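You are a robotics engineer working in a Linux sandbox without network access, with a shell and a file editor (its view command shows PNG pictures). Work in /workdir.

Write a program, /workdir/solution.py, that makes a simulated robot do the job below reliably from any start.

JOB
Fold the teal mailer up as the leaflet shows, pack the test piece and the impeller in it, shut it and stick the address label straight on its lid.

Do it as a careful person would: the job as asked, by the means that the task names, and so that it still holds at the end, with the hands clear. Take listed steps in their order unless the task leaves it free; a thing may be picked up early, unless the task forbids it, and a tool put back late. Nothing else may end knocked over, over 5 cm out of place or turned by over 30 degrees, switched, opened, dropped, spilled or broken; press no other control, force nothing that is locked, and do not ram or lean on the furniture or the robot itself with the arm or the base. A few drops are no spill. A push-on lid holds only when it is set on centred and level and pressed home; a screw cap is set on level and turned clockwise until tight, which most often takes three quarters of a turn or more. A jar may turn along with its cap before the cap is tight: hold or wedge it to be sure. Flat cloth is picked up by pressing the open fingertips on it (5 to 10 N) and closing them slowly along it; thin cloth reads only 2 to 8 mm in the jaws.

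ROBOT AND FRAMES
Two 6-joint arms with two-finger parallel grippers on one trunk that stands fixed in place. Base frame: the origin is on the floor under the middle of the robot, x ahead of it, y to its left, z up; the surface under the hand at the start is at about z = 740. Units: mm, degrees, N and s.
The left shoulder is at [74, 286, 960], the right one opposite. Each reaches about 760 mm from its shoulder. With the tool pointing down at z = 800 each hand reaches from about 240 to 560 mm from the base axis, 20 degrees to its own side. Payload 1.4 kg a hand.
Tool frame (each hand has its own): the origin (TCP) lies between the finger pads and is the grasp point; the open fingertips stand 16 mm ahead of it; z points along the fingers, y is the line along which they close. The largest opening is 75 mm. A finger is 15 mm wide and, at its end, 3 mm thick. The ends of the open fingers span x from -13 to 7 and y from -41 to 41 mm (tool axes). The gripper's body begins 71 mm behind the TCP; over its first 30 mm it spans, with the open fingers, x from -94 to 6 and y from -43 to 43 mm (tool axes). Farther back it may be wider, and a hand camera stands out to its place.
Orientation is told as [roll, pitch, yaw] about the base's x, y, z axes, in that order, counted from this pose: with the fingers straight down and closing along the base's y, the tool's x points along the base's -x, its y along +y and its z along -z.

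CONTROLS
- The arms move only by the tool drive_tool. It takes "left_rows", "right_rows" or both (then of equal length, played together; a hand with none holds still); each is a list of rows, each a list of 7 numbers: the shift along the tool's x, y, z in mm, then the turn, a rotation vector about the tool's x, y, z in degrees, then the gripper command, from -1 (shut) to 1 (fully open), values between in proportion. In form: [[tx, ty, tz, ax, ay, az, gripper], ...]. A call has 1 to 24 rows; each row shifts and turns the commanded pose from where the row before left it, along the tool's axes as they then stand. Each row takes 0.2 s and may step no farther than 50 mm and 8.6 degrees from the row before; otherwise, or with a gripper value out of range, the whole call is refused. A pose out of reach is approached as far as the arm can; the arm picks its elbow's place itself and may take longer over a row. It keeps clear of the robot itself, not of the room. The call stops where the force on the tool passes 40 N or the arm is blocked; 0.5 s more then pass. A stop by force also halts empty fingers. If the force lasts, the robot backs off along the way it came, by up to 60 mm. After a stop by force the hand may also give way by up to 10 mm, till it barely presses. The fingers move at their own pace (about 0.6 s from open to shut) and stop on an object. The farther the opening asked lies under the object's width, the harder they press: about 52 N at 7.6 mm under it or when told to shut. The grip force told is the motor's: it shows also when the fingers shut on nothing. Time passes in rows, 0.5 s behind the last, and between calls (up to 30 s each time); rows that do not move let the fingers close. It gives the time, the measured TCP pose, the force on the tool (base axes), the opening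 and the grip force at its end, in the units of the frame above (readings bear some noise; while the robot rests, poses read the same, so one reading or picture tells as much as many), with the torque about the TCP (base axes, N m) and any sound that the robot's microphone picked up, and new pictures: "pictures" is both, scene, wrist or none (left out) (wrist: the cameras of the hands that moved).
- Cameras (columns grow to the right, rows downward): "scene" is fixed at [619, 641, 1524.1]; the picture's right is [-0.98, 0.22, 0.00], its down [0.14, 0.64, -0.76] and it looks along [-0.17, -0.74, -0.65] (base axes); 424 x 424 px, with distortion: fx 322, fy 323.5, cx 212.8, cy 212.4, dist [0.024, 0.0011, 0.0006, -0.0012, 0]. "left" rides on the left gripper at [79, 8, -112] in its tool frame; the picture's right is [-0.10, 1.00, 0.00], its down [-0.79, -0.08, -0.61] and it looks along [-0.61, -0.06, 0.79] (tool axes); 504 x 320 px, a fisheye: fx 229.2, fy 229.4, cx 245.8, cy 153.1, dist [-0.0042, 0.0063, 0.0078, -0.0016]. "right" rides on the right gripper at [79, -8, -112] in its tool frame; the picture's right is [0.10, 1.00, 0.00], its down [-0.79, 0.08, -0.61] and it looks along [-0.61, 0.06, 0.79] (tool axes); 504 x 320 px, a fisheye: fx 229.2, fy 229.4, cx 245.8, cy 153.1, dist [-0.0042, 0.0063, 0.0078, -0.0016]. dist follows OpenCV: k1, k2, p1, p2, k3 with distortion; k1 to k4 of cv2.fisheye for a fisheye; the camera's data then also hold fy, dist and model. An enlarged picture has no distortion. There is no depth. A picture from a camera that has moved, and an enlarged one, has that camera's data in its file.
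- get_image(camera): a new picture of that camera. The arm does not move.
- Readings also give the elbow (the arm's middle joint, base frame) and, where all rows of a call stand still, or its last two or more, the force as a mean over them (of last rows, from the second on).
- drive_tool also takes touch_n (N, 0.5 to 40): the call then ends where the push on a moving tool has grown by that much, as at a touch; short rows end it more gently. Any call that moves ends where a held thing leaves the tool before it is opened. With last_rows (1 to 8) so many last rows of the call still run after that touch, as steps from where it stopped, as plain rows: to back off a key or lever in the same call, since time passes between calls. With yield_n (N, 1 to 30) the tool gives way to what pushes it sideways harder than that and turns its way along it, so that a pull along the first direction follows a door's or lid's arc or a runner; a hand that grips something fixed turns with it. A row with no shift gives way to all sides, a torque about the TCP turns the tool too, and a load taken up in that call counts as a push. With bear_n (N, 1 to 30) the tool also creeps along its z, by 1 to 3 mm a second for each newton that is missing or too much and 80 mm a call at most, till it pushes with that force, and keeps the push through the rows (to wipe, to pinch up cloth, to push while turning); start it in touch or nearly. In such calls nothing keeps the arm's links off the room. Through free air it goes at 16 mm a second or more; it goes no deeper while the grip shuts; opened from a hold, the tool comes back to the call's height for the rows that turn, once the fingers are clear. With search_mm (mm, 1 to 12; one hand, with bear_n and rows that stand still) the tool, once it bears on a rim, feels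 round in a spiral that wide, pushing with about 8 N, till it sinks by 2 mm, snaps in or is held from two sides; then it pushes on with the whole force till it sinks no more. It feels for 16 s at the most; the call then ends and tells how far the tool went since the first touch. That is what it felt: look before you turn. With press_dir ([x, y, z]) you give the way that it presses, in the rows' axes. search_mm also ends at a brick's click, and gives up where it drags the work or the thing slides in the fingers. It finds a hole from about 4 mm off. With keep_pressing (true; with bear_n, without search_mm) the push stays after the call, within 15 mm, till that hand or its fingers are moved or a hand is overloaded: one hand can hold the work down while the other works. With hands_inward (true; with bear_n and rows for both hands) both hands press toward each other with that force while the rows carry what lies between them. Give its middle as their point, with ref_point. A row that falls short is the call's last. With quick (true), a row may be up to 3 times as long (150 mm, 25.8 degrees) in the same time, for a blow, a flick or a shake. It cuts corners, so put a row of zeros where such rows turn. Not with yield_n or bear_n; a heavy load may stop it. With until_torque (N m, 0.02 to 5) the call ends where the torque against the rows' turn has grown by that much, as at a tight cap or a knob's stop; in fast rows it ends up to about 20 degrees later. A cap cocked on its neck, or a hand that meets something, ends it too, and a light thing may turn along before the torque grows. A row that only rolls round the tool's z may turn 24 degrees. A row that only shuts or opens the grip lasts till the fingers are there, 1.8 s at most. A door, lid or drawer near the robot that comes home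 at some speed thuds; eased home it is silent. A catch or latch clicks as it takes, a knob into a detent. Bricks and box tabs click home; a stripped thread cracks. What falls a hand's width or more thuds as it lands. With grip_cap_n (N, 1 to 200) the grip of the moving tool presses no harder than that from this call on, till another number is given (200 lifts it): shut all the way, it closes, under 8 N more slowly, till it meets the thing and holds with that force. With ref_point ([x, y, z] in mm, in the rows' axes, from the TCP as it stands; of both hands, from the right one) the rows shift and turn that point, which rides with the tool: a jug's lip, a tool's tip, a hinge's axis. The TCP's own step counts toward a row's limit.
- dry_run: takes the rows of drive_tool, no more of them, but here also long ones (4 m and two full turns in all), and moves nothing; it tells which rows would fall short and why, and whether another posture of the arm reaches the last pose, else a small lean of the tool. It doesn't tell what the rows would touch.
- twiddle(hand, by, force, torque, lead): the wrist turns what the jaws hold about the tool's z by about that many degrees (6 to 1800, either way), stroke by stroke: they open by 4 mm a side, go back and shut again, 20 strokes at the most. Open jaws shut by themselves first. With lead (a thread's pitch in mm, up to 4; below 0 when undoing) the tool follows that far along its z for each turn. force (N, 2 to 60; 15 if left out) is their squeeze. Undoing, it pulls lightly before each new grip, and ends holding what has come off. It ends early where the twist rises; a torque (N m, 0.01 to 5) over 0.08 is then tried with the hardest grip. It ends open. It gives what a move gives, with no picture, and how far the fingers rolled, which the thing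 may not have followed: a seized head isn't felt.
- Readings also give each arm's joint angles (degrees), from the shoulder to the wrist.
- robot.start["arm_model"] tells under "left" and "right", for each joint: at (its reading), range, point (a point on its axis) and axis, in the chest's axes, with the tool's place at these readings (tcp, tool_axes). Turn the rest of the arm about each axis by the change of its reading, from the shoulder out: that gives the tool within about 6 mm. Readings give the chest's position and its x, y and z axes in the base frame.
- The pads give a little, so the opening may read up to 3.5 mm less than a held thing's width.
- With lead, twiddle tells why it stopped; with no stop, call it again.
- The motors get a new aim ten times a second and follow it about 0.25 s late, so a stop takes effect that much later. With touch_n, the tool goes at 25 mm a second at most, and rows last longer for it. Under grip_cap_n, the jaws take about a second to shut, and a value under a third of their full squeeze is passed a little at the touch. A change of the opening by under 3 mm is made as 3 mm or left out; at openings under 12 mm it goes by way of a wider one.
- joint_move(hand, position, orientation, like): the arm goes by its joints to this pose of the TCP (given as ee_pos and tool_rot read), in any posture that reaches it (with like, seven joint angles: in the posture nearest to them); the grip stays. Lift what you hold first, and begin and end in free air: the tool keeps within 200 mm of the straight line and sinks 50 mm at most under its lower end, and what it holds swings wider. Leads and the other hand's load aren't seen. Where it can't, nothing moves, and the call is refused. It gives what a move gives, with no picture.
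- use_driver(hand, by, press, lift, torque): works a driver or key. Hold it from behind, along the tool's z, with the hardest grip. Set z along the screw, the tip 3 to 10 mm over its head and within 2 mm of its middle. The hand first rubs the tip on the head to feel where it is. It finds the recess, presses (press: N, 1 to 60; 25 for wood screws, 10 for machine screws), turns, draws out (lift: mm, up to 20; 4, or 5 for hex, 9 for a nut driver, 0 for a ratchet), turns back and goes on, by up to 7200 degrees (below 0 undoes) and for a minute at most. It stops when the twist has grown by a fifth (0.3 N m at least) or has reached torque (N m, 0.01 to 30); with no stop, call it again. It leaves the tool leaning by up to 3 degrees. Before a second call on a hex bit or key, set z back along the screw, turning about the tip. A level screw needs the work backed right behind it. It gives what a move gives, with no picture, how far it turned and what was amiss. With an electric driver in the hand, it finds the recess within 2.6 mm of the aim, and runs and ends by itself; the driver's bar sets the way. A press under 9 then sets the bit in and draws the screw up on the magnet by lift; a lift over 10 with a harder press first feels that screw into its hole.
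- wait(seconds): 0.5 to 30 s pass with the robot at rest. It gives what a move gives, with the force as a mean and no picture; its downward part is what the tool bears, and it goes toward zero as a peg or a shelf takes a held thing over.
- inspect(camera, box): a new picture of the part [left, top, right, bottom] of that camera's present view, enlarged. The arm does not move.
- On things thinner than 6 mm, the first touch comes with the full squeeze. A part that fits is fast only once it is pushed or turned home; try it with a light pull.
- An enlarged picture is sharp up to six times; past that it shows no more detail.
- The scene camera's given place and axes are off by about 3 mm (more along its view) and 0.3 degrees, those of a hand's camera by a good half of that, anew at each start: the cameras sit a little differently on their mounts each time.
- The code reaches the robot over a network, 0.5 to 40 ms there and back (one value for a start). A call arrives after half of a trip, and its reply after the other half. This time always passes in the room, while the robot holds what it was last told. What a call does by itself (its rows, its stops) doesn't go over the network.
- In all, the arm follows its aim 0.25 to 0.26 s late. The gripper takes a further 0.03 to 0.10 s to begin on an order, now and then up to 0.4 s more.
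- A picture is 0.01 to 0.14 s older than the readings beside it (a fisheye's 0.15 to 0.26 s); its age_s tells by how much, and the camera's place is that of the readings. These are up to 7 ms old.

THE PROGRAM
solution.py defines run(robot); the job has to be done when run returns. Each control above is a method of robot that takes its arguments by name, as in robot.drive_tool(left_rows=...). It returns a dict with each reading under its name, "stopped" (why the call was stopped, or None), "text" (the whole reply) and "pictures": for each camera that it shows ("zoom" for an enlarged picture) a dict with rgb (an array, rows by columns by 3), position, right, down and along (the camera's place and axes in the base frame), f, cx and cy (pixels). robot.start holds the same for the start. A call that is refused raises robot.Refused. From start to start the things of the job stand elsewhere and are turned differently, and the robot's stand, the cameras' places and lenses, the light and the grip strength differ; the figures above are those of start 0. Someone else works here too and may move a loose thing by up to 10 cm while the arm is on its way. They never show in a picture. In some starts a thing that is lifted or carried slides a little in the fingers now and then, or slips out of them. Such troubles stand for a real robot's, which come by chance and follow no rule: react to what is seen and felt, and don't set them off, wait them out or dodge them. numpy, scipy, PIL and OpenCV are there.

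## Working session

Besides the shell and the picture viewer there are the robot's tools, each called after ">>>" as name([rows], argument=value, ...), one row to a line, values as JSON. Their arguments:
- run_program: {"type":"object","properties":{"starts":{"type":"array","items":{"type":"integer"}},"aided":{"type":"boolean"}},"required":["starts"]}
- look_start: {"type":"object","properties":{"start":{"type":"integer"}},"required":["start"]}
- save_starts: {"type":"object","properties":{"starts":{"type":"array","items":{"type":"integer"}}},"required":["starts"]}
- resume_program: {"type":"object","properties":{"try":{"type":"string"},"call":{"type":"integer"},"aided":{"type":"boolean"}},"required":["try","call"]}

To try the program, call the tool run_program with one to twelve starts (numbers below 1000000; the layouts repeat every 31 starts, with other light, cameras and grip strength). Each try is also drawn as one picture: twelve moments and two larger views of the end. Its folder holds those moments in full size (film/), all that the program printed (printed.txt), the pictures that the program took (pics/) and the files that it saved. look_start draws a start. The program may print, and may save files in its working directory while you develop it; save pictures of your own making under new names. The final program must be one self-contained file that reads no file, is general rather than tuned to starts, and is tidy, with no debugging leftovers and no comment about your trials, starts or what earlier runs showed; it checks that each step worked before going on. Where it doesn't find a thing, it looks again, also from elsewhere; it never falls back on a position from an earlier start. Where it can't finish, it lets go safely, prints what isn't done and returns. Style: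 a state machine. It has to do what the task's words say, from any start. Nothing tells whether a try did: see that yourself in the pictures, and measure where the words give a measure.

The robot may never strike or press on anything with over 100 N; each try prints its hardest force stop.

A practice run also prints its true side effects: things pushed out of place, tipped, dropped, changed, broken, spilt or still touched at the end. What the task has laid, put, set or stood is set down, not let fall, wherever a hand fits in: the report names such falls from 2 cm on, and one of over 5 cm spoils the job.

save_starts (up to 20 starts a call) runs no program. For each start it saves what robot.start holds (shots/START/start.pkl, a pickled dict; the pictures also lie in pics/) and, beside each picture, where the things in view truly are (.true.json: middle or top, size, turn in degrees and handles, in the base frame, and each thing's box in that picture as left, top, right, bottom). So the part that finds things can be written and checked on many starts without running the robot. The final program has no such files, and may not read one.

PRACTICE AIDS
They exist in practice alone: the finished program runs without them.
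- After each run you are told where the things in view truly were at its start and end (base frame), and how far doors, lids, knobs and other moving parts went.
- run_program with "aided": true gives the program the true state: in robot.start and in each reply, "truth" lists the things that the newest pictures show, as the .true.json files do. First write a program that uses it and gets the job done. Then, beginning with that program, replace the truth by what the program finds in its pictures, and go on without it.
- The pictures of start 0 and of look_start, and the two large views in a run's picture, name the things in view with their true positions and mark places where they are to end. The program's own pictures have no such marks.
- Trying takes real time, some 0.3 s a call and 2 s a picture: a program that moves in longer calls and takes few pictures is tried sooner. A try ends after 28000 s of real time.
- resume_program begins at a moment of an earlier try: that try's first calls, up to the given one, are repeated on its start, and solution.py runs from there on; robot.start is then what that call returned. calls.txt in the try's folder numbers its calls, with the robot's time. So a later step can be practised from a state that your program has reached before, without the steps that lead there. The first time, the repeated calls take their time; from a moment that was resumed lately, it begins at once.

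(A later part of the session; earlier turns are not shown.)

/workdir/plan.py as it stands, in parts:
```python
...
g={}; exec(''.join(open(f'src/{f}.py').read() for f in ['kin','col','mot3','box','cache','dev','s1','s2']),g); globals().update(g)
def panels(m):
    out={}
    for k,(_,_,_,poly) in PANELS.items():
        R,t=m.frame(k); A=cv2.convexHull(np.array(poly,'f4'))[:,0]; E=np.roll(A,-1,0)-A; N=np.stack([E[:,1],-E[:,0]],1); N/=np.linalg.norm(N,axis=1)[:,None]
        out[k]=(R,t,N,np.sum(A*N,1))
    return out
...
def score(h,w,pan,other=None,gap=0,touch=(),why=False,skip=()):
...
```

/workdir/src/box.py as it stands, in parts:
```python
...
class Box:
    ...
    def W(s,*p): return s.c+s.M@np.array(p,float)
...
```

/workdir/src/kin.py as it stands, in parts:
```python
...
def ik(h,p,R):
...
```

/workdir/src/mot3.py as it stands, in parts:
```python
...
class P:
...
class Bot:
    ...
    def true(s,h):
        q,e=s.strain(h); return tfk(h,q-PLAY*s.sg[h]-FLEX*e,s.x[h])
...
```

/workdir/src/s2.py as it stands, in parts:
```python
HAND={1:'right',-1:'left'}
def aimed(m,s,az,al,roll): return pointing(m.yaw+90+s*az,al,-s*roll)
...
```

>>> resume_program(try="runs/051_start22", call=139, aided=true)

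```text
start 22: the program ran to its end; ended at 268 s after 27 calls; force stops 0; side effects: none; picture: runs/052_start22/film.png
truly, at the start (base frame, mm): teal mailer middle [433.0, -12.0, 741.0], turned -180.0 degrees; test piece middle [264.0, 212.0, 749.0], turned 80.0 degrees; teal mailer inside top [433.0, -16.0, 743.0], turned -180.0 degrees; impeller middle [492.0, 318.0, 749.0], turned -51.0 degrees; address label middle [363.0, -390.0, 815.0], turned -90.0 degrees; teal mailer right lid wing middle [328.0, -187.0, 741.0], turned to 0.0 degrees (shut 90.0, open 0.0); teal mailer lid middle [433.0, -187.0, 741.0], turned to -0.0 degrees (shut 90.0, open 0.0); teal mailer right back ear middle [318.0, -99.0, 741.0], turned to 0.0 degrees (shut 90.0, open 0.0); teal mailer back wall middle [433.0, -100.0, 741.0], turned to -0.0 degrees (shut 90.0, open 0.0); teal mailer tuck flap middle [433.0, -269.0, 741.0], turned to -0.0 degrees (shut 90.0, open 0.0); teal mailer right outer wall middle [308.0, -12.0, 741.0], turned to -0.0 degrees (shut 90.0, open 0.0); teal mailer left lid wing middle [538.0, -187.0, 741.0], turned to 0.0 degrees (shut 90.0, open 0.0); teal mailer right front ear middle [318.0, 74.0, 741.0], turned to -0.0 degrees (shut 90.0, open 0.0); label feeder middle [401.0, -390.0, 777.0], turned -90.0 degrees; teal mailer right wall top middle [273.0, -12.0, 741.0], turned to 0.0 degrees (shut 90.0, open 0.0); teal mailer right inner wall middle [239.0, -12.0, 741.0], turned to 0.0 degrees (shut 90.0, open 0.0)
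truly, at the end (base frame, mm): teal mailer middle [428.0, 51.0, 741.0], turned -88.0 degrees; test piece middle [425.0, 478.0, 749.0], turned -169.0 degrees; teal mailer inside top [432.0, 51.0, 743.0], turned -88.0 degrees; impeller middle [518.0, 448.0, 749.0], turned 10.0 degrees; address label middle [363.0, -390.0, 815.0], turned -90.0 degrees; teal mailer right wall top middle [431.0, -40.0, 805.0], turned to 89.5 degrees (shut 90.0, open 0.0); teal mailer right lid wing middle [490.0, -53.0, 860.0], turned to -1.3 degrees (shut 90.0, open 0.0); teal mailer left wall top middle [425.0, 141.0, 805.0], turned to 87.3 degrees (shut 90.0, open 0.0); teal mailer right inner wall middle [431.0, -36.0, 774.0], turned to 89.9 degrees (shut 90.0, open 0.0); teal mailer right outer wall middle [431.0, -43.0, 773.0], turned to 89.6 degrees (shut 90.0, open 0.0); teal mailer left lid wing middle [482.0, 158.0, 860.0], turned to 0.1 degrees (shut 90.0, open 0.0); teal mailer left outer wall middle [425.0, 144.0, 773.0], turned to 89.6 degrees (shut 90.0, open 0.0); teal mailer left inner wall middle [425.0, 137.0, 774.0], turned to 92.0 degrees (shut 90.0, open 0.0); teal mailer lid middle [486.0, 53.0, 859.0], turned to -0.3 degrees (shut 90.0, open 0.0); teal mailer left back ear middle [457.0, 142.0, 772.0], turned to 89.5 degrees (shut 90.0, open 0.0); teal mailer tuck flap middle [487.0, 53.0, 942.0], turned to 0.0 degrees (shut 90.0, open 0.0)
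truly, parts that move: teal mailer right lid wing turns from 90 (shut) to 0 (open) degrees: 0 at the start, -1.4 to 0 on the way, -1.3 at the end; teal mailer lid turns from 90 (shut) to 0 (open) degrees: -0 at the start, -0.3 to -0 on the way, -0.3 at the end; teal mailer right back ear turns from 90 (shut) to 0 (open) degrees: 0 at the start, 0 to 89.9 on the way, 89.5 at the end; teal mailer back wall turns from 90 (shut) to 0 (open) degrees: -0 at the start, -0 to 84.5 on the way, 84.5 at the end; teal mailer tuck flap turns from 90 (shut) to 0 (open) degrees: -0 at the start, -0 to -0 on the way, 0 at the end; teal mailer right outer wall turns from 90 (shut) to 0 (open) degrees: -0 at the start, -0 to 90.4 on the way, 89.6 at the end; teal mailer left lid wing turns from 90 (shut) to 0 (open) degrees: 0 at the start, 0 to 0.1 on the way, 0.1 at the end; teal mailer right front ear turns from 90 (shut) to 0 (open) degrees: -0 at the start, -0 to 89.9 on the way, 89.5 at the end
er+=90 top+=77 inner+=103 wing+=-1 fear-=90 bear-=90 outer-=90 top-=78 inner-=102
== mark release call 142
  ODD {'heard': 'click, click'}
  TEXT ['heard: click, click']
   8 l tip [-89.2  -0.7  66.6] err [ 0.8 -0.7  0.6] rot [-0.3 -0.5 -0.2] push [ 0.4  1.2 -7.2] gap 0.0
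  t=253 box [428.0, 51.0, 741.0] -88.0 tilt 0 fear+=90 outer+=90 top+=77 inner+=103 wing+=-1 fear-=90 bear-=90 outer-=90 top-=81 inner-=98
   14 l tip [-87.5  -0.5  66. ] err [ 2.5 -0.5 -0. ] rot [-0.2 -0.7 -0.4] push [  0.5   2.  -13.1] gap 0.0
  t=254 box [428.0, 51.0, 741.0] -88.0 tilt 0 fear+=90 outer+=90 top+=77 inner+=102 wing+=-1 fear-=90 bear-=90 outer-=90 top-=83 inner-=97
   20 l tip [-86.2  -0.7  65.6] err [ 3.8 -0.7 -0.4] rot [ 0.1 -0.8 -0.4] push [  0.7   3.  -19.6] gap 0.0
  t=255 box [428.0, 51.0, 741.0] -88.0 tilt 0 fear+=90 outer+=90 top+=77 inner+=102 wing+=-1 fear-=90 bear-=90 outer-=90 top-=89 inner-=92
   26 l tip [-88.7  -2.6  60.9] err [ 1.3 -2.6 -5.1] rot [-0.5 -0.4 -0.3] push [  1.1   2.9 -23.8] gap 0.0
  t=256 box [428.0, 51.0, 741.0] -88.0 tilt 0 fear+=90 outer+=90 top+=77 inner+=102 wing+=-1 fear-=90 bear-=90 outer-=90 top-=89 inner-=92
  t=258 box [428.0, 51.0, 741.0] -88.0 tilt 0 fear+=90 outer+=90 top+=77 inner+=102 wing+=-1 fear-=90 bear-=90 outer-=90 top-=88 inner-=92
== mark seat1 call 154
  ODD {'heard': 'click, click'}
  TEXT ['heard: click, click']
   8 r tip [90.4 -0.9 65.3] err [ 0.4 -0.9 -0.7] rot [-0.3  0.2 -0.4] push [-0.5  1.3 -7.4] gap 0.0
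  t=263 box [428.0, 51.0, 741.0] -88.0 tilt 0 front=89 fear+=90 bear+=90 outer+=90 top+=82 inner+=97 wing+=-1 outer-=90 top-=87 inner-=92
   14 r tip [88.  -1.6 64.3] err [-2.  -1.6 -1.7] rot [-0.3  0.4 -0.1] push [ -0.5   2.3 -13.6] gap 0.0
  t=264 box [428.0, 51.0, 741.0] -88.0 tilt 0 front=89 fear+=90 bear+=90 outer+=90 top+=85 inner+=94 wing+=-1 outer-=90 top-=87 inner-=92
   20 r tip [87.4 -2.3 63.3] err [-2.6 -2.3 -2.7] rot [-0.4  0.5  0. ] push [ -0.7   3.2 -19.6] gap 0.0
  t=265 box [428.0, 51.0, 742.0] -88.0 tilt 0 front=89 fear+=90 bear+=90 outer+=90 top+=90 inner+=91 wing+=-1 outer-=90 top-=87 inner-=92
   26 r tip [88.5 -4.5 58.2] err [-1.5 -4.5 -7.8] rot [-1.   0.2  0. ] push [ -0.7   3.5 -24.6] gap 0.0
  t=266 box [428.0, 51.0, 742.0] -88.0 tilt 0 front=89 fear+=90 bear+=90 outer+=90 top+=90 inner+=90 wing+=-1 outer-=90 top-=87 inner-=92
  t=268 box [428.0, 51.0, 741.0] -88.0 tilt 0 fear+=90 bear+=90 outer+=90 top+=90 inner+=90 wing+=-1 bear-=90 outer-=90 top-=87 inner-=92
== mark seat2 call 166
```

```bash
cd /workdir && cat > /tmp/p3.py <<'E'
exec(open('plan.py').read())
m=Box((425,55),-90); m.a.update({k:90 for k in m.a if k[:3] not in('lid','fla','win')}); h='left'; s=-1
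pan=panels(m)
for x in (-35,35):
  G=list(itertools.product(range(-30,121,15),range(60,91,5),(180,),(-12,-4,4))); sc=np.array([score(h,P(m.W(x,g[3],8),aimed(m,s,*g[:3])),pan,None,62,skip=('floor','table')) for g in G])
  for i in np.argsort(-sc)[:8]: g=G[i]; print(x,g,score(h,P(m.W(x,g[3],8),aimed(m,s,*g[:3])),pan,None,62,skip=('floor','table'),why=True))
for yc in (40,150):
 m.c[1]=yc
 for s in (-1,1):
  for al in (10,15,25,40):
    out=[]
    for x,y in ((55,56.5),(130,70),(88,30)):
        w=P(m.W(s*x,y,64.5+50),aimed(m,s,90,al,180)); q=ik(HAND[s],w.p,w.R); out.append(None if q is None else q.round())
    print(yc,s,al,*out)
E
python3 /tmp/p3.py; python3 - <<'E'
import json,glob
for f in glob.glob('/workdir/shots/22/pics/*scene.true.json'):
    for t in json.load(open(f))['things']:
        if 'mailer' not in t['name']: print(t)
E
```

```text
-35 (0, 60, 180, -12) [(3, 'front:fing'), (3, 'inner-:edge'), (3, 'top-:edge')]
-35 (0, 60, 180, -4) [(3, 'inner-:edge'), (3, 'top-:edge'), (6, 'fear-:fing')]
-35 (0, 65, 180, -12) [(2, 'inner-:edge'), (2, 'top-:edge'), (5, 'lid:edge')]
-35 (120, 90, 180, -12) [(1, 'flap:fore'), (1, 'front:edge'), (3, 'lid:fore')]
-35 (0, 60, 180, 4) [(-1, 'lid:edge'), (-1, 'wing-:edge'), (3, 'inner-:edge')]
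-35 (15, 65, 180, -12) [(-2, 'inner-:fing'), (-2, 'lid:edge'), (-2, 'top-:fing')]
-35 (0, 65, 180, 4) [(-3, 'lid:edge'), (-3, 'wing-:edge'), (-2, 'flap:fore')]
-35 (0, 65, 180, -4) [(-3, 'lid:edge'), (-3, 'wing-:edge'), (2, 'inner-:edge')]
35 (0, 60, 180, -12) [(3, 'front:fing'), (3, 'inner+:edge'), (3, 'top+:edge')]
35 (0, 60, 180, -4) [(3, 'inner+:edge'), (3, 'top+:edge'), (6, 'fear+:fing')]
35 (0, 65, 180, -12) [(2, 'inner+:edge'), (2, 'top+:edge'), (5, 'lid:edge')]
35 (0, 60, 180, 4) [(-1, 'lid:edge'), (-1, 'wing+:edge'), (3, 'inner+:edge')]
35 (-15, 65, 180, -12) [(-2, 'inner+:fing'), (-2, 'lid:edge'), (-2, 'top+:fing')]
35 (0, 65, 180, 4) [(-3, 'lid:edge'), (-3, 'wing+:edge'), (2, 'inner+:edge')]
35 (45, 60, 180, 4) [(-3, 'lid:edge'), (-2, 'inner+:edge'), (-2, 'top+:edge')]
35 (0, 65, 180, -4) [(-3, 'lid:edge'), (-3, 'wing+:edge'), (2, 'inner+:edge')]
40 -1 10 [  5.  42. 101.  13.  11. -66.] [  -5.   58.   71.   80.   11. -119.] [  0.  41. 100.  39.  10. -90.]
40 -1 15 [  5.  41.  98.  21.  16. -70.] [  -5.   52.   76.   68.   16. -107.] [  1.  39. 101.  36.  15. -86.]
40 -1 25 [  8.  39.  94.  30.  26. -72.] [ -2.  46.  81.  58.  25. -95.] [  4.  35. 100.  37.  25. -81.]
40 -1 40 [ 13.  37.  88.  40.  42. -71.] [  3.  41.  82.  55.  40. -86.] [  9.  31.  97.  41.  41. -76.]
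40 1 10 [ 15.  43. 107. -26.  18. -33.] [  5.  44.  97.  12.  11. -63.] [ 11.  38. 115. -21.  15. -41.]
40 1 15 [ 16.  41. 103. -10.  22. -42.] [  6.  43.  94.  22.  16. -68.] [ 12.  36. 111.  -6.  19. -49.]
40 1 25 [ 18.  39.  96.  11.  31. -52.] [  8.  41.  90.  32.  26. -71.] [ 15.  33. 105.  13.  29. -58.]
40 1 40 [ 22.  40.  84.  31.  45. -57.] [ 13.  40.  83.  42.  42. -70.] [ 20.  33.  96.  29.  44. -61.]
150 -1 10 [ -10.   61.   67.   97.   14. -136.] [ -19.   78.   37.  127.   22. -154.] [ -16.   60.   72.  105.   18. -148.]
150 -1 15 [  -9.   55.   73.   83.   18. -122.] [ -18.   70.   46.  113.   24. -142.] [ -15.   54.   77.   92.   21. -135.]
150 -1 25 [  -7.   46.   80.   68.   26. -106.] [ -16.   59.   59.   93.   29. -124.] [ -12.   45.   84.   75.   28. -117.]
150 -1 40 [ -2.  39.  84.  59.  40. -93.] [ -12.   48.   69.   77.   41. -108.] [  -7.   36.   90.   63.   41. -101.]
150 1 10 [ 28.  50.  96. -36.  30. -18.] [ 19.  47. 101. -29.  21. -27.] [ 26.  44. 108. -41.  27. -20.]
150 1 15 [ 29.  48.  93. -22.  32. -25.] [ 20.  45.  97. -13.  25. -36.] [ 27.  42. 106. -26.  30. -27.]
150 1 25 [ 31.  47.  85.   1.  39. -36.] [ 22.  43.  89.   9.  33. -47.] [ 29.  39.  98.  -3.  37. -38.]
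150 1 40 [ 34.  50.  68.  28.  51. -44.] [ 26.  45.  76.  32.  46. -53.] [ 32.  41.  84.  23.  50. -45.]
{'name': 'test piece', 'centre': [264.0, 212.0, 749.0], 'size': [52.0, 52.0, 18.0], 'yaw': 80.0, 'tilt': 0, 'foot_top_z': [740.0, 758.0], 'box': [219, 284, 250, 311]}
{'name': 'impeller', 'centre': [492.0, 318.0, 749.0], 'size': [52.0, 52.0, 18.0], 'yaw': -51.0, 'tilt': 0, 'foot_top_z': [740.0, 758.0], 'box': [109, 304, 134, 328]}
{'name': 'address label', 'centre': [363.0, -390.0, 815.0], 'size': [60.0, 90.0, 0.0], 'yaw': -90.0, 'tilt': 0, 'foot_top_z': [814.0, 816.0], 'box': [249, 111, 259, 123]}
{'name': 'label feeder', 'centre': [401.0, -390.0, 777.0], 'size': [120.0, 118.0, 75.0], 'yaw': -90.0, 'tilt': 0, 'foot_top_z': [740.0, 815.0], 'box': [206, 106, 253, 142]}
```

```bash
cd /workdir && ls && wc -l src/*.py && cat src/mot3.py
```

```text
__pycache__
cal1.pkl
cal1.py
cal2.py
cal3.py
colT.npy
colfit.py
colfit2.py
colfit3.py
colfit4.py
colx.npy
dv
dv.py
fake.py
flex.pkl
flexfit.py
flexfit2.py
flexrows.pkl
geo.py
id.py
mk.sh
mont.py
outl.py
pics
plan.py
probe_all.pkl
rect.py
runs
scan1.py
shots
solution.py
src
start0
tab.py
   34 src/box.py
    1 src/cache.py
   21 src/col.py
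   53 src/dev.py
   21 src/e1.py
   18 src/e2.py
   27 src/e3.py
   33 src/e4.py
   27 src/e5.py
   33 src/e6.py
   15 src/e7.py
   50 src/kin.py
   60 src/mot0.py
   80 src/mot1.py
   94 src/mot2.py
  116 src/mot3.py
   70 src/s1.py
   88 src/s2.py
   12 src/s3.py
    1 src/t1.py
   63 src/vis0.py
  917 total
KQ=np.array([80,80,80,10,10,10.]); FR=np.array([.25,.85,.55,.6,.6,.36]); FLEX=np.array([.15,.06,.1,.06,.075,.09])
PLAY=np.array([.15,.05,0,.03,.05,.03]); TABLE=740.
OTHER={'left':'right','right':'left'}
def frame(z,x):
    z=unit(z); x=np.asarray(x,float); x=unit(x-z*(x@z)); return np.stack([x,np.cross(z,x),z],1)
def cs(a): return np.cos(np.radians(a)),np.sin(np.radians(a))
def pointing(az,al,roll=0):
    d=rot(EZ,az)@EX; c,s=cs(al)
    return frame(d*c-EZ*s,d*s+EZ*c)@rot(EZ,roll)
class P:
    def __init__(s,p,R,g=None,F=(0,0,0),at=(1,0,16),T=(0,0,0)):
        s.R=R; s.at=np.array(at,float); s.tip=np.array(p,float); s.p=s.tip-R@s.at; s.g=g; s.F=np.array(F,float); s.T=np.array(T,float)
    def wrench(s): return np.r_[s.F/1000,np.cross(s.R@s.at,s.F)/1000+s.T]
    def but(s,shift=(0,0,0),**k): return P(**{**dict(p=s.tip+shift,R=s.R,g=None,F=s.F,at=s.at,T=s.T),**k})
    def free(s,shift=(0,0,0),g=None): return P(s.tip+shift,s.R,g,at=s.at)
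def tfk(h,q,x):
    p,R=fk(h,q+x[:6]); b=np.array([60,300*SIDE[h],900.]); Rb=rv(x[9:12]); return Rb@(p-b)+b+x[6:9],Rb@R
def tik(h,p,R,x):
    b=np.array([60,300*SIDE[h],900.]); Rb=rv(x[9:12]); q=ik(h,Rb.T@(p-b-x[6:9])+b,Rb.T@R)
    return None if q is None else q-x[:6]
class Bot:
    def __init__(s,robot,cal):
        s.x={h:np.array(cal[h]) for h in SIDE}
        s.robot=robot; s.r=robot.start; s.calls=0; s.truth={}
        s.cmd={h:s.meas(h) for h in SIDE}; s.gap={h:min(75,s.r[h+'_finger_gap']) for h in SIDE}
        s.sg={h:np.zeros(6) for h in SIDE}; s.des={h:P(*s.true(h),at=(0,0,0)) for h in SIDE}
        s.note(robot.start)
    def note(s,r):
        for t in r.get('truth',[]) or []: s.truth[t['name'].replace('teal mailer ','')]=t
        if 'left_ee_pos' in r: s.r=r
        return r
    def call(s,name,**k):
        s.calls+=1; r=s.note(getattr(s.robot,name)(**k))
        odd={k:v for k,v in r.items() if not k.startswith(('left','right','chest','stopped')) and k not in('taken','time_s','text','pictures','truth','stopped','arm_model')}
        if odd: print('  ODD',str(odd)[:150])
        if 'lick' in r.get('text',''): print('  TEXT',[l for l in r['text'].split('\n') if 'lick' in l])
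        return r
    def meas(s,h): return np.array(s.r[h+'_ee_pos']),rpy(s.r[h+'_tool_rot'])
    def strain(s,h):
        q=ik(h,*s.meas(h)); return q,ik(h,*s.cmd[h])-q-FR*s.sg[h]
    def true(s,h):
        q,e=s.strain(h); return tfk(h,q-PLAY*s.sg[h]-FLEX*e,s.x[h])
    def tip(s,h):
        p,R=s.true(h); return p+R@s.des[h].at
    def tipjac(s,h):
        q,e=s.strain(h); J=jac(h,q); return (J[:3]+np.cross(J[3:].T,s.meas(h)[1]@s.des[h].at).T)/1000
    def push(s,h):
        W=1/(KQ*np.radians(FR)); return np.linalg.lstsq(s.tipjac(h).T*W[:,None],KQ*np.radians(s.strain(h)[1])*W,rcond=None)[0]
    def give(s,h):
        J=s.tipjac(h); return J*((1+FLEX)/KQ)@J.T*1000
    def joints(s,h,w):
        """Joint angles for the way point; near a wrist limit the tool leans and the tip stays."""
        R=w.R
        for _ in range(8):
            q=tik(h,w.tip-R@w.at,R,s.x[h])
            if q is None or margin(q)>3: break
            R=tfk(h,np.clip(q,LO+4,HI-4),s.x[h])[1]
        if margin(q)<1 or np.linalg.norm(vr(R.T@w.R))>20: raise RuntimeError(f'reach {h} {w.tip} {q}')
        return q
    def aim(s,h,q,qp,wrench):
        s.sg[h]=np.clip(s.sg[h]+(q-qp)/0.15,-1,1)
        return np.clip(q+(FR+PLAY)*s.sg[h]+np.degrees(jac(h,q).T@wrench/KQ)*(1+FLEX),LO+.5,HI-.5)
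    def swing(s,**to):
        Q={h:(s.joints(h,s.des[h]),s.joints(h,w)) for h,w in to.items()}
        for h,w in to.items():
            if w.g is not None: s.gap[h]=w.g
        m=1
        for h,(a,c) in Q.items():
            T=[fk(h,a+(c-a)*f) for f in np.linspace(0,1,9)]
            m=max(m,int(np.ceil(8*max(max(np.linalg.norm(u[0]-v[0])/45,np.linalg.norm(vr(u[1].T@v[1]))/7.5) for u,v in zip(T,T[1:])))))
        seq={h:[(s.aim(h,a+(c-a)*(k+1)/m,a+(c-a)*k/m,np.zeros(6)),s.gap[h]) for k in range(m)] for h,(a,c) in Q.items()}
        s.des.update(to); return s.play(seq,{})
    def go(s,step=20,turn=5,kw={},df=5,**paths):
        seq={h:[] for h in paths}
        for i in range(max(len(v) for v in paths.values())):
            tg={h:v[min(i,len(v)-1)] for h,v in paths.items()}; cur=s.des
            m=max(1,*[int(np.ceil(max(np.linalg.norm(tg[h].p-cur[h].p)/step,np.linalg.norm(vr(cur[h].R.T@tg[h].R))/turn+np.linalg.norm(tg[h].F-cur[h].F)/df+np.linalg.norm(tg[h].T-cur[h].T))-1e-6)) for h in paths])
            for h in paths:
                a,t=cur[h],tg[h]; qp=s.joints(h,a); a0=a.p+a.R@t.at; g0=s.gap[h]
                if t.g is not None: s.gap[h]=t.g
                for k in range(1,m+1):
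                    f=k/m; q=s.joints(h,P(a0+(t.tip-a0)*f,a.R@rv(vr(a.R.T@t.R)*f),at=t.at))
                    seq[h].append((s.aim(h,q,qp,a.wrench()*(1-f)+t.wrench()*f),s.gap[h])); qp=q
                s.des[h]=t
        return s.play(seq,kw)
    def play(s,seq,kw):
        N=len(next(iter(seq.values())))
        Q={k:[x[0] for x in seq[k]] if k in seq else [ik(k,*s.cmd[k])]*N for k in SIDE}
        cl=min(clearance(a,c,s.gap['left'],s.gap['right']) for a,c in zip(Q['left'],Q['right'])); bd=min(body_clear(k,a) for k in seq for a in Q[k]); mg=min(margin(a) for k in seq for a in Q[k])
        if cl<10 or bd<10 or mg<2: print('  ! arm %.0f body %.0f joint %.0f'%(cl,bd,mg),{k:s.des[k].tip for k in seq})
        near(s,seq)
        a=0
        while a<N:
            args={}
            for h in seq:
                rows=[];p,R=s.cmd[h]
                for q,g in seq[h][a:a+24]:
                    p2,R2=fk(h,q); t,w=R.T@(p2-p),vr(R.T@R2); k=min(1,49.9/max(np.linalg.norm(t),1e-9),8.55/max(np.linalg.norm(w),1e-9))
                    rows.append([float(x) for x in [*t*k,*w*k,g/37.5-1]]);p,R=p+R@t*k,R@rv(w*k)
                args[h+'_rows']=rows; s.cmd[h]=(p,R)
            r=s.call('drive_tool',**args,**kw); a+=24
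            bad=[k+r[k] for k in r if 'reach' in k]+([r['stopped']] if r['stopped'] else [])
            if bad:
                for h in seq: s.cmd[h]=s.meas(h)
                if 'left the tool' in bad[-1]:
                    a+=int(bad[-1].split('row ')[1].split()[0])-25; print('  (',bad,')'); continue
                for h in seq: s.des[h]=P(*s.true(h),at=(0,0,0))
                raise RuntimeError(str(bad))
        return r
    def trim(s,h,n,target=None,limit=30,times=3,tol=.7):
        """Raise the push along n until the tip has got to where it should be."""
        for _ in range(times):
            w=s.des[h]; goal=w.tip if target is None else target(); e=n@(goal-s.tip(h))
            if abs(e)<tol: break
            f=np.clip(1.2*e/(n@s.give(h)@n),-n@w.F,limit-n@w.F)
            s.go(**{h:[w.but(F=w.F+f*n)]})
```

```bash
cd /workdir && cat src/box.py src/dev.py src/s1.py
```

```text
def _panels():
    out={'floor':(None,None,None,[(-93.3,-56.5),(93.3,-56.5),(93.3,56.5),(-93.3,56.5)]),
     'front':('floor',(0,-56.5),-EX,[(-91,-120.5),(-11,-120.5),(-9.5,-115),(-5.5,-111),(0,-109.5),(5.5,-111),(9.5,-115),(11,-120.5),(91,-120.5),(91,-56.5),(-91,-56.5)]),
     'back':('floor',(0,56.5),EX,[(-91,56.5),(91,56.5),(91,119.5),(-91,119.5)]),
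     'lid':('back',(0,119.5),EX,[(-83.5,119.5),(83.5,119.5),(83.5,229),(-83.5,229)]),
     'flap':('lid',(0,229),EX,[(-78,229),(78,229),(78,265.5),(76.4,273.7),(71.9,280.7),(64.5,285.9),(56,287.6),(-56,287.6),(-64.5,285.9),(-71.9,280.7),(-76.4,273.7),(-78,265.5)])}
    ear=[(90,60),(139.5,60),(143.3,64),(143.3,102),(119,116),(90,118.3)]
    for s,n in ((1,'+'),(-1,'-')):
        for name,parent,x,poly in (('fear','front',90,[(x,-y) for x,y in ear[::-1]]),('bear','back',90,ear),
            ('outer','floor',93.3,[(93.3,-58.4),(156.3,-58.4),(156.3,58.4),(93.3,58.4)]),
            ('top','outer'+n,156.3,[(156.3,-56),(163.1,-54),(163.1,54),(156.3,56)]),
            ('inner','top'+n,163.1,[(163.1,-54),(225.5,-51),(225.5,51),(163.1,54)]),
            ('wing','lid',82.2,[(82.2,123),(95,125.4),(100.3,127.8),(109.5,134.2),(118.5,143.1),(130,158.3),(137,169.5),(137,204.5),(82.2,224)])):
            out[name+n]=(parent,(s*x,0),-s*EY,[(s*x,y) for x,y in poly[::s]])
    return out
PANELS=_panels(); SIGN={1:'+',-1:'-'}
class Box:
    def __init__(s,c,yaw): s.c=np.array([c[0],c[1],TABLE]); s.yaw=yaw; s.a={k:0. for k in PANELS if k!='floor'}
    @property
    def M(s): return rot(EZ,s.yaw)
    def W(s,*p): return s.c+s.M@np.array(p,float)
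    def frame(s,name,**a):
        if name=='floor': return s.M,s.c
        parent,at,axis,_=PANELS[name]; R,t=s.frame(parent,**a); at=np.array([*at,1.5]); Q=rot(axis,a.get(name,s.a[name]))
        return R@Q,t+R@(at-Q@at)
def moment(angle,length): return .0065*length/182*min(angle,max(13,.48*angle))
def box_gap(m,pts,skip=()):
    """Distance from each point to each panel."""
    out={}
    for k,(_,_,_,poly) in PANELS.items():
        if k in skip: continue
        R,t=m.frame(k); p=(pts-t)@R; A=cv2.convexHull(np.array(poly,'f4'))[:,0]; E=np.roll(A,-1,0)-A; N=np.stack([E[:,1],-E[:,0]],1); N/=np.linalg.norm(N,axis=1)[:,None]
        d=np.maximum((p[:,:2]@N.T-np.sum(A*N,1)).max(1),0); out[k]=np.hypot(d,p[:,2]-1.5)-1.5
    return out
import pickle,base64,traceback
np.set_printoptions(precision=1,suppress=True,linewidth=200)
TRUE={'front':'front wall','back':'back wall','lid':'lid','flap':'tuck flap'}
for _n,_s in (('+','right '),('-','left ')):
    TRUE.update({k+_n:_s+v for k,v in dict(fear='front ear',bear='back ear',outer='outer wall',top='wall top',inner='inner wall',wing='lid wing').items()})
FAKE=False; SHOTS=[]
def zoom(b,pt,half=35):
    p=b.scene; c=np.array(pt)-p['position']; u=p['f']*c@p['right']/(c@p['along'])+p['cx']; v=p['f']*c@p['down']/(c@p['along'])+p['cy']
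    u=np.clip(u,half,424-half);v=np.clip(v,half,424-half)
    return b.call('inspect',camera='scene',box=[int(u-half),int(v-half),int(u+half),int(v+half)])
def look(b,m,cam='zoom',half=60,update=True,tag=''):
    if FAKE: return
    r=zoom(b,m.W(0,20,50),half) if cam=='zoom' else b.call('get_image',camera=cam)
    seen={t['name'].replace('teal mailer ','') for t in r['truth']}; t=b.truth['teal mailer']
    SHOTS.append(dict(cam=r['pictures'][cam],name=cam,truth=r['truth'],true={h:b.true(h) for h in SIDE},meas={h:b.meas(h) for h in SIDE},gap=dict(b.gap),x=b.x))
    a={k:b.truth[v]['now'] for k,v in TRUE.items() if v in seen}
    print(f' {tag} t={b.r["time_s"]:.0f} box',t['centre'] if 'teal mailer' in seen else '?',t['yaw'],'tilt',t['tilt'],' '.join(f'{k}={v:.0f}' for k,v in a.items() if abs(v)>.6))
    if update:
        m.a.update(a)
        if 'teal mailer' in seen: m.c[:2]=t['centre'][:2]; m.yaw=t['yaw']
def show(b,m,h,tag=''):
    if FAKE: return
    p=b.tip(h); d=b.des[h]
    print('  ',tag,h[0],'tip',m.M.T@(p-m.c),'err',m.M.T@(p-d.tip),'rot',m.M.T@vr(b.true(h)[1]@d.R.T),'push',m.M.T@b.push(h),'gap',b.r[h+'_finger_gap'])
CAPN='upper upper fore fore pitch body rail rail camera fing edge fing edge'.split(); NOW={}
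def near(b,seq):
    if not FAKE: return
    for h in seq:
        worst={}
        for q,g in seq[h]:
            p,R=tfk(h,q,b.x[h]); q=ik(h,p,R); a0,a1=capsules(h,q,g); a0[9:]+=.55*(a1-a0)[9:]; pts=(a0[:,None]+(a1-a0)[:,None]*np.linspace(0,1,8)[:,None]).reshape(-1,3); r=np.repeat(CAPS[:,6],8)
            G=box_gap(NOW['m'],pts); G['table']=pts[:,2]-TABLE
            for k,d in G.items(): i=np.argmin(d-r); worst[k]=min(worst.get(k,(99,)),(round(float(d[i]-r[i])),CAPN[i//8]))
        bad=[f'{k}:{v[1]}{v[0]:+d}' for k,v in worst.items() if v[0]<10 and not(k=='front' and v[1] in('fing','edge'))]; f=traceback.extract_stack()[-4]
        if bad: print('  ~',h,*bad,'|',f.name,f.line[:60])
MARKS={}
def mark(b,m,name):
    MARKS[name]=pickle.dumps(({k:v for k,v in b.__dict__.items() if k not in('robot','r','des')},{h:w.__dict__ for h,w in b.des.items()},m.__dict__))
    print('== mark',name,'call',b.calls)
def run(robot):
    if RESUME:
        bd,des,md=pickle.loads(base64.b64decode(RESUME[1])); b=Bot(robot,bd['x']); b.__dict__.update(bd)
        for h in des: b.des[h].__dict__.update(des[h])
        m=Box((0,0),0); m.__dict__.update(md); names=[f.__name__ for f in STAGES]; todo=STAGES[names.index(RESUME[0])+1:]
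    else:
        t=[t for t in robot.start['truth'] if t['name']=='teal mailer'][0]
        n={433:22 if t['centre'][1]<0 else 8,441:25}[round(t['centre'][0])]
        b=Bot(robot,CAL[n]); b.scene={k:v for k,v in robot.start['pictures']['scene'].items() if k!='rgb'}; m=Box(t['centre'],t['yaw']); todo=STAGES
    NOW['m']=m
    try:
        for f in todo: f(b,m); mark(b,m,f.__name__)
    except Exception: print(traceback.format_exc()[-700:])
    if not FAKE: pickle.dump(MARKS,open('marks.pkl','wb')); pickle.dump(SHOTS,open('shots.pkl','wb'))
HOME={h:P((300,330*SIDE[h],900),rot(EZ,20*SIDE[h])@DOWN) for h in SIDE}
def ease(b,h,w):
    q=tik(h,w.p,w.R,b.x[h]); return min(margin(q),body_clear(h,q)) if margin(q)>0 else margin(q)
def best(b,h,options): return max(options,key=lambda ws:min(ease(b,h,w) for w in ws))
def aside(b,m):
    h='left'; b.swing(right=HOME['right'].but(g=0))
    for name,to in (('impeller',(520,450)),('test piece',(430,480))):
        t=b.truth[name]; p=np.array([*t['centre'][:2],TABLE+4]); to=np.array([*to,TABLE+4])
        a,c=best(b,h,[(P(p,pointing(t['yaw']+k,90,180)),P(to,pointing(10,90,180))) for k in (0,90,180,270)])
        b.swing(left=a.free((0,0,70),75)); b.go(left=[a,a.but(g=40),a,a,a.free((0,0,50))],step=25)
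        b.swing(left=c.free((0,0,50))); b.go(left=[c,c.but(g=75),c,c.free((0,0,70))],step=25)
        t['centre'][:2]=to[:2]; t['yaw']=10
def drag(b,m):
    h='left'; to=Box((410,110),m.yaw)
    w=[P(x.W(0,20,3),pointing(0,90,180)) for x in (m,to)]
    b.swing(left=w[0].free((0,0,50),0)); b.go(left=[w[0].free((0,0,8)),w[0],w[0].but(F=(0,0,-8))])
    f=5*unit(w[1].tip-w[0].tip)
    b.go(left=[w[0].but(F=f-8*EZ),w[1].but(F=f-8*EZ),w[1].but(F=-8*EZ),w[1],w[1].free((0,0,50))])
    m.c[:]=to.c; look(b,m,'left')
GX=30
def held(m,a,r=22,g=None,dn=0,T=0,off=0,F=(0,0,0),fl=0):
    """Front wall in the jaws at a degrees from the table, the floor raised by fl about the back crease."""
    co,si=cs(a); cf,sf=cs(fl)
    return P(m.W(GX,56.5-113*cf-r*co-off*si,1.5+113*sf+r*si-off*co),pointing(m.yaw+90,a,90),g,m.M@F-dn*EZ,T=-T*m.M[:,0])
def pin(m): return P(m.W(GX,85,3),pointing(m.yaw-100,42,-90))
def lift(b,m):
    W,M=m.W,m.M; h='left'; w=pin(m); gap=40; push=5
    R=pointing(m.yaw+90,85,90); at=(1,-np.sign(R[:,1]@M[:,1])*gap/2,16); Q=lambda p,g=None,F=(0,0,0):P(p,R,g,F,at)
    b.swing(right=w.free((0,0,70),0),left=Q(W(GX,-135,60),gap))
    b.go(right=[w.free((0,0,10)),w,w.but(F=-18*EZ)],left=[Q(W(GX,-127,8)),Q(W(GX,-126,0)),Q(W(GX,-126,0),F=-3*EZ)])
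    b.go(left=[Q(W(GX,-120,0),F=M@[0,3,-3]),Q(W(GX,-120,0),F=M@[0,push+1,-3])],step=3); show(b,m,h)
    path=[]
    for a in (2,5,10,15,20,25,30,35,40):
        co,si=cs(a); T=.3+moment(a,182)/.177; path.append(Q(W(GX,56.5-175*co,175*si),F=M@[0,push*co+T*si,-push*si+T*co]))
    b.go(left=path,step=16); show(b,m,h)
    b.go(left=[Q(W(GX,-125,175*si)),Q(W(GX,-150,175*si))],step=15); look(b,m,h,update=False)
def front(b,m):
    W,M=m.W,m.M; h='left'; w=pin(m)
    R=pointing(m.yaw+90,25,90); at=(1,-np.sign(R[2,1])*25,16); Q=lambda p,g=None,F=(0,0,0):P(p,R,g,F,at)
    b.go(left=[Q(W(GX,-150,70),50),Q(W(GX,-135,12)),Q(W(GX,-110,15)),Q(W(GX,-75,30))],turn=8); show(b,m,h)
    b.go(left=[held(m,27,22,0,off=-16,fl=12),held(m,27,22,0,off=-6,fl=12),held(m,27,22,0,fl=14),held(m,27,22,0,fl=14)]); show(b,m,h)
    def up(fl,T=None):
        co,si=cs(fl); n=(moment(fl,182)-.1)/.113 if T is None else T; return held(m,fl+10,fl=fl,F=(0,n*si+.1*fl*co,n*co-.1*fl*si),T=.1)
    b.go(left=[up(a) for a in range(20,91,10)]); b.call('wait',seconds=2); show(b,m,h); look(b,m,update=False)
    b.go(left=[up(70,2),up(50,0).free()])
    b.go(right=[w,w.free((0,0,30)),P(W(GX,345,110),w.R)],step=40); look(b,m,update=False)
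    b.go(left=[held(m,42,fl=25),held(m,35,dn=3),held(m,35,dn=10,T=.15)]); show(b,m,h); look(b,m)
def back(b,m):
    W,M=m.W,m.M
    def push(th,r,al,extra=0):
        co,si=cs(th); n=min(moment(th,182),.0065*max(0,th-45))/r*850+extra
        return P(W(GX,56.5+r*co+4*si,1.5+r*si-4*co),pointing(m.yaw-90,al,-90),F=M@[0,-n*si,n*co])
    w=push(45,56,18)
    b.go(right=[w.free(M@[0,140,50]),w.free(M@[0,60,5]),w.free(M@[0,10,0])],step=30)
    path=[w,push(60,54,18),push(75,54,18),push(90,54,18),push(105,54,22),push(120,54,32),push(135,54,46),push(150,54,60,8)]
    b.go(right=path,left=[held(m,35,dn=12,T=.15,F=.3*w.F@M*[0,-1,0]) for w in path],step=10); show(b,m,'right'); show(b,m,'left')
    hinge=lambda:(b.tip('left')-held(m,35).tip)@M[:,1]*M[:,1]
    b.trim('right',unit(path[-1].F),target=lambda:path[-1].tip+hinge(),limit=28); show(b,m,'right'); b.call('wait',seconds=5); show(b,m,'right'); look(b,m,update=False)
    b.go(right=[push(135,54,46),push(110,54,30).free(),push(80,54,25).free(),push(80,54,25).free(M@[0,50,30])],left=[held(m,35,dn=8)],step=15); m.a.update(back=83,front=35); look(b,m)
def carry(b,m):
    m.a.update(back=83)
    b.go(left=[held(m,a,dn=6,T=moment(a,182)*.7) for a in range(45,96,10)],right=[P((330,-300,900),pointing(60,70,-90))],step=40)
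    b.call('wait',seconds=1); b.go(left=[held(m,62,dn=3,T=.05)])
    to=Box((445,30),-112); path=[]
    for f in np.linspace(0,1,7)[1:]:
        x=Box(m.c+(to.c-m.c)*f,m.yaw+f*((to.yaw-m.yaw+180)%360-180)); path.append(held(x,62,dn=3,T=.05))
    m.c[:]=to.c; m.yaw=to.yaw; m.a['front']=52; b.go(left=path,turn=7); look(b,m,'left',update=False)
    b.go(left=[held(m,52),held(m,52,g=40),held(m,52),held(m,52,90)]); look(b,m,'left',update=False)
    b.swing(left=P((330,250,900),pointing(-30,70,180)),right=P((330,-250,900),pointing(30,70,180))); m.a['front']=52; look(b,m)
STAGES=[aside,drag,lift,front,back,carry]
```

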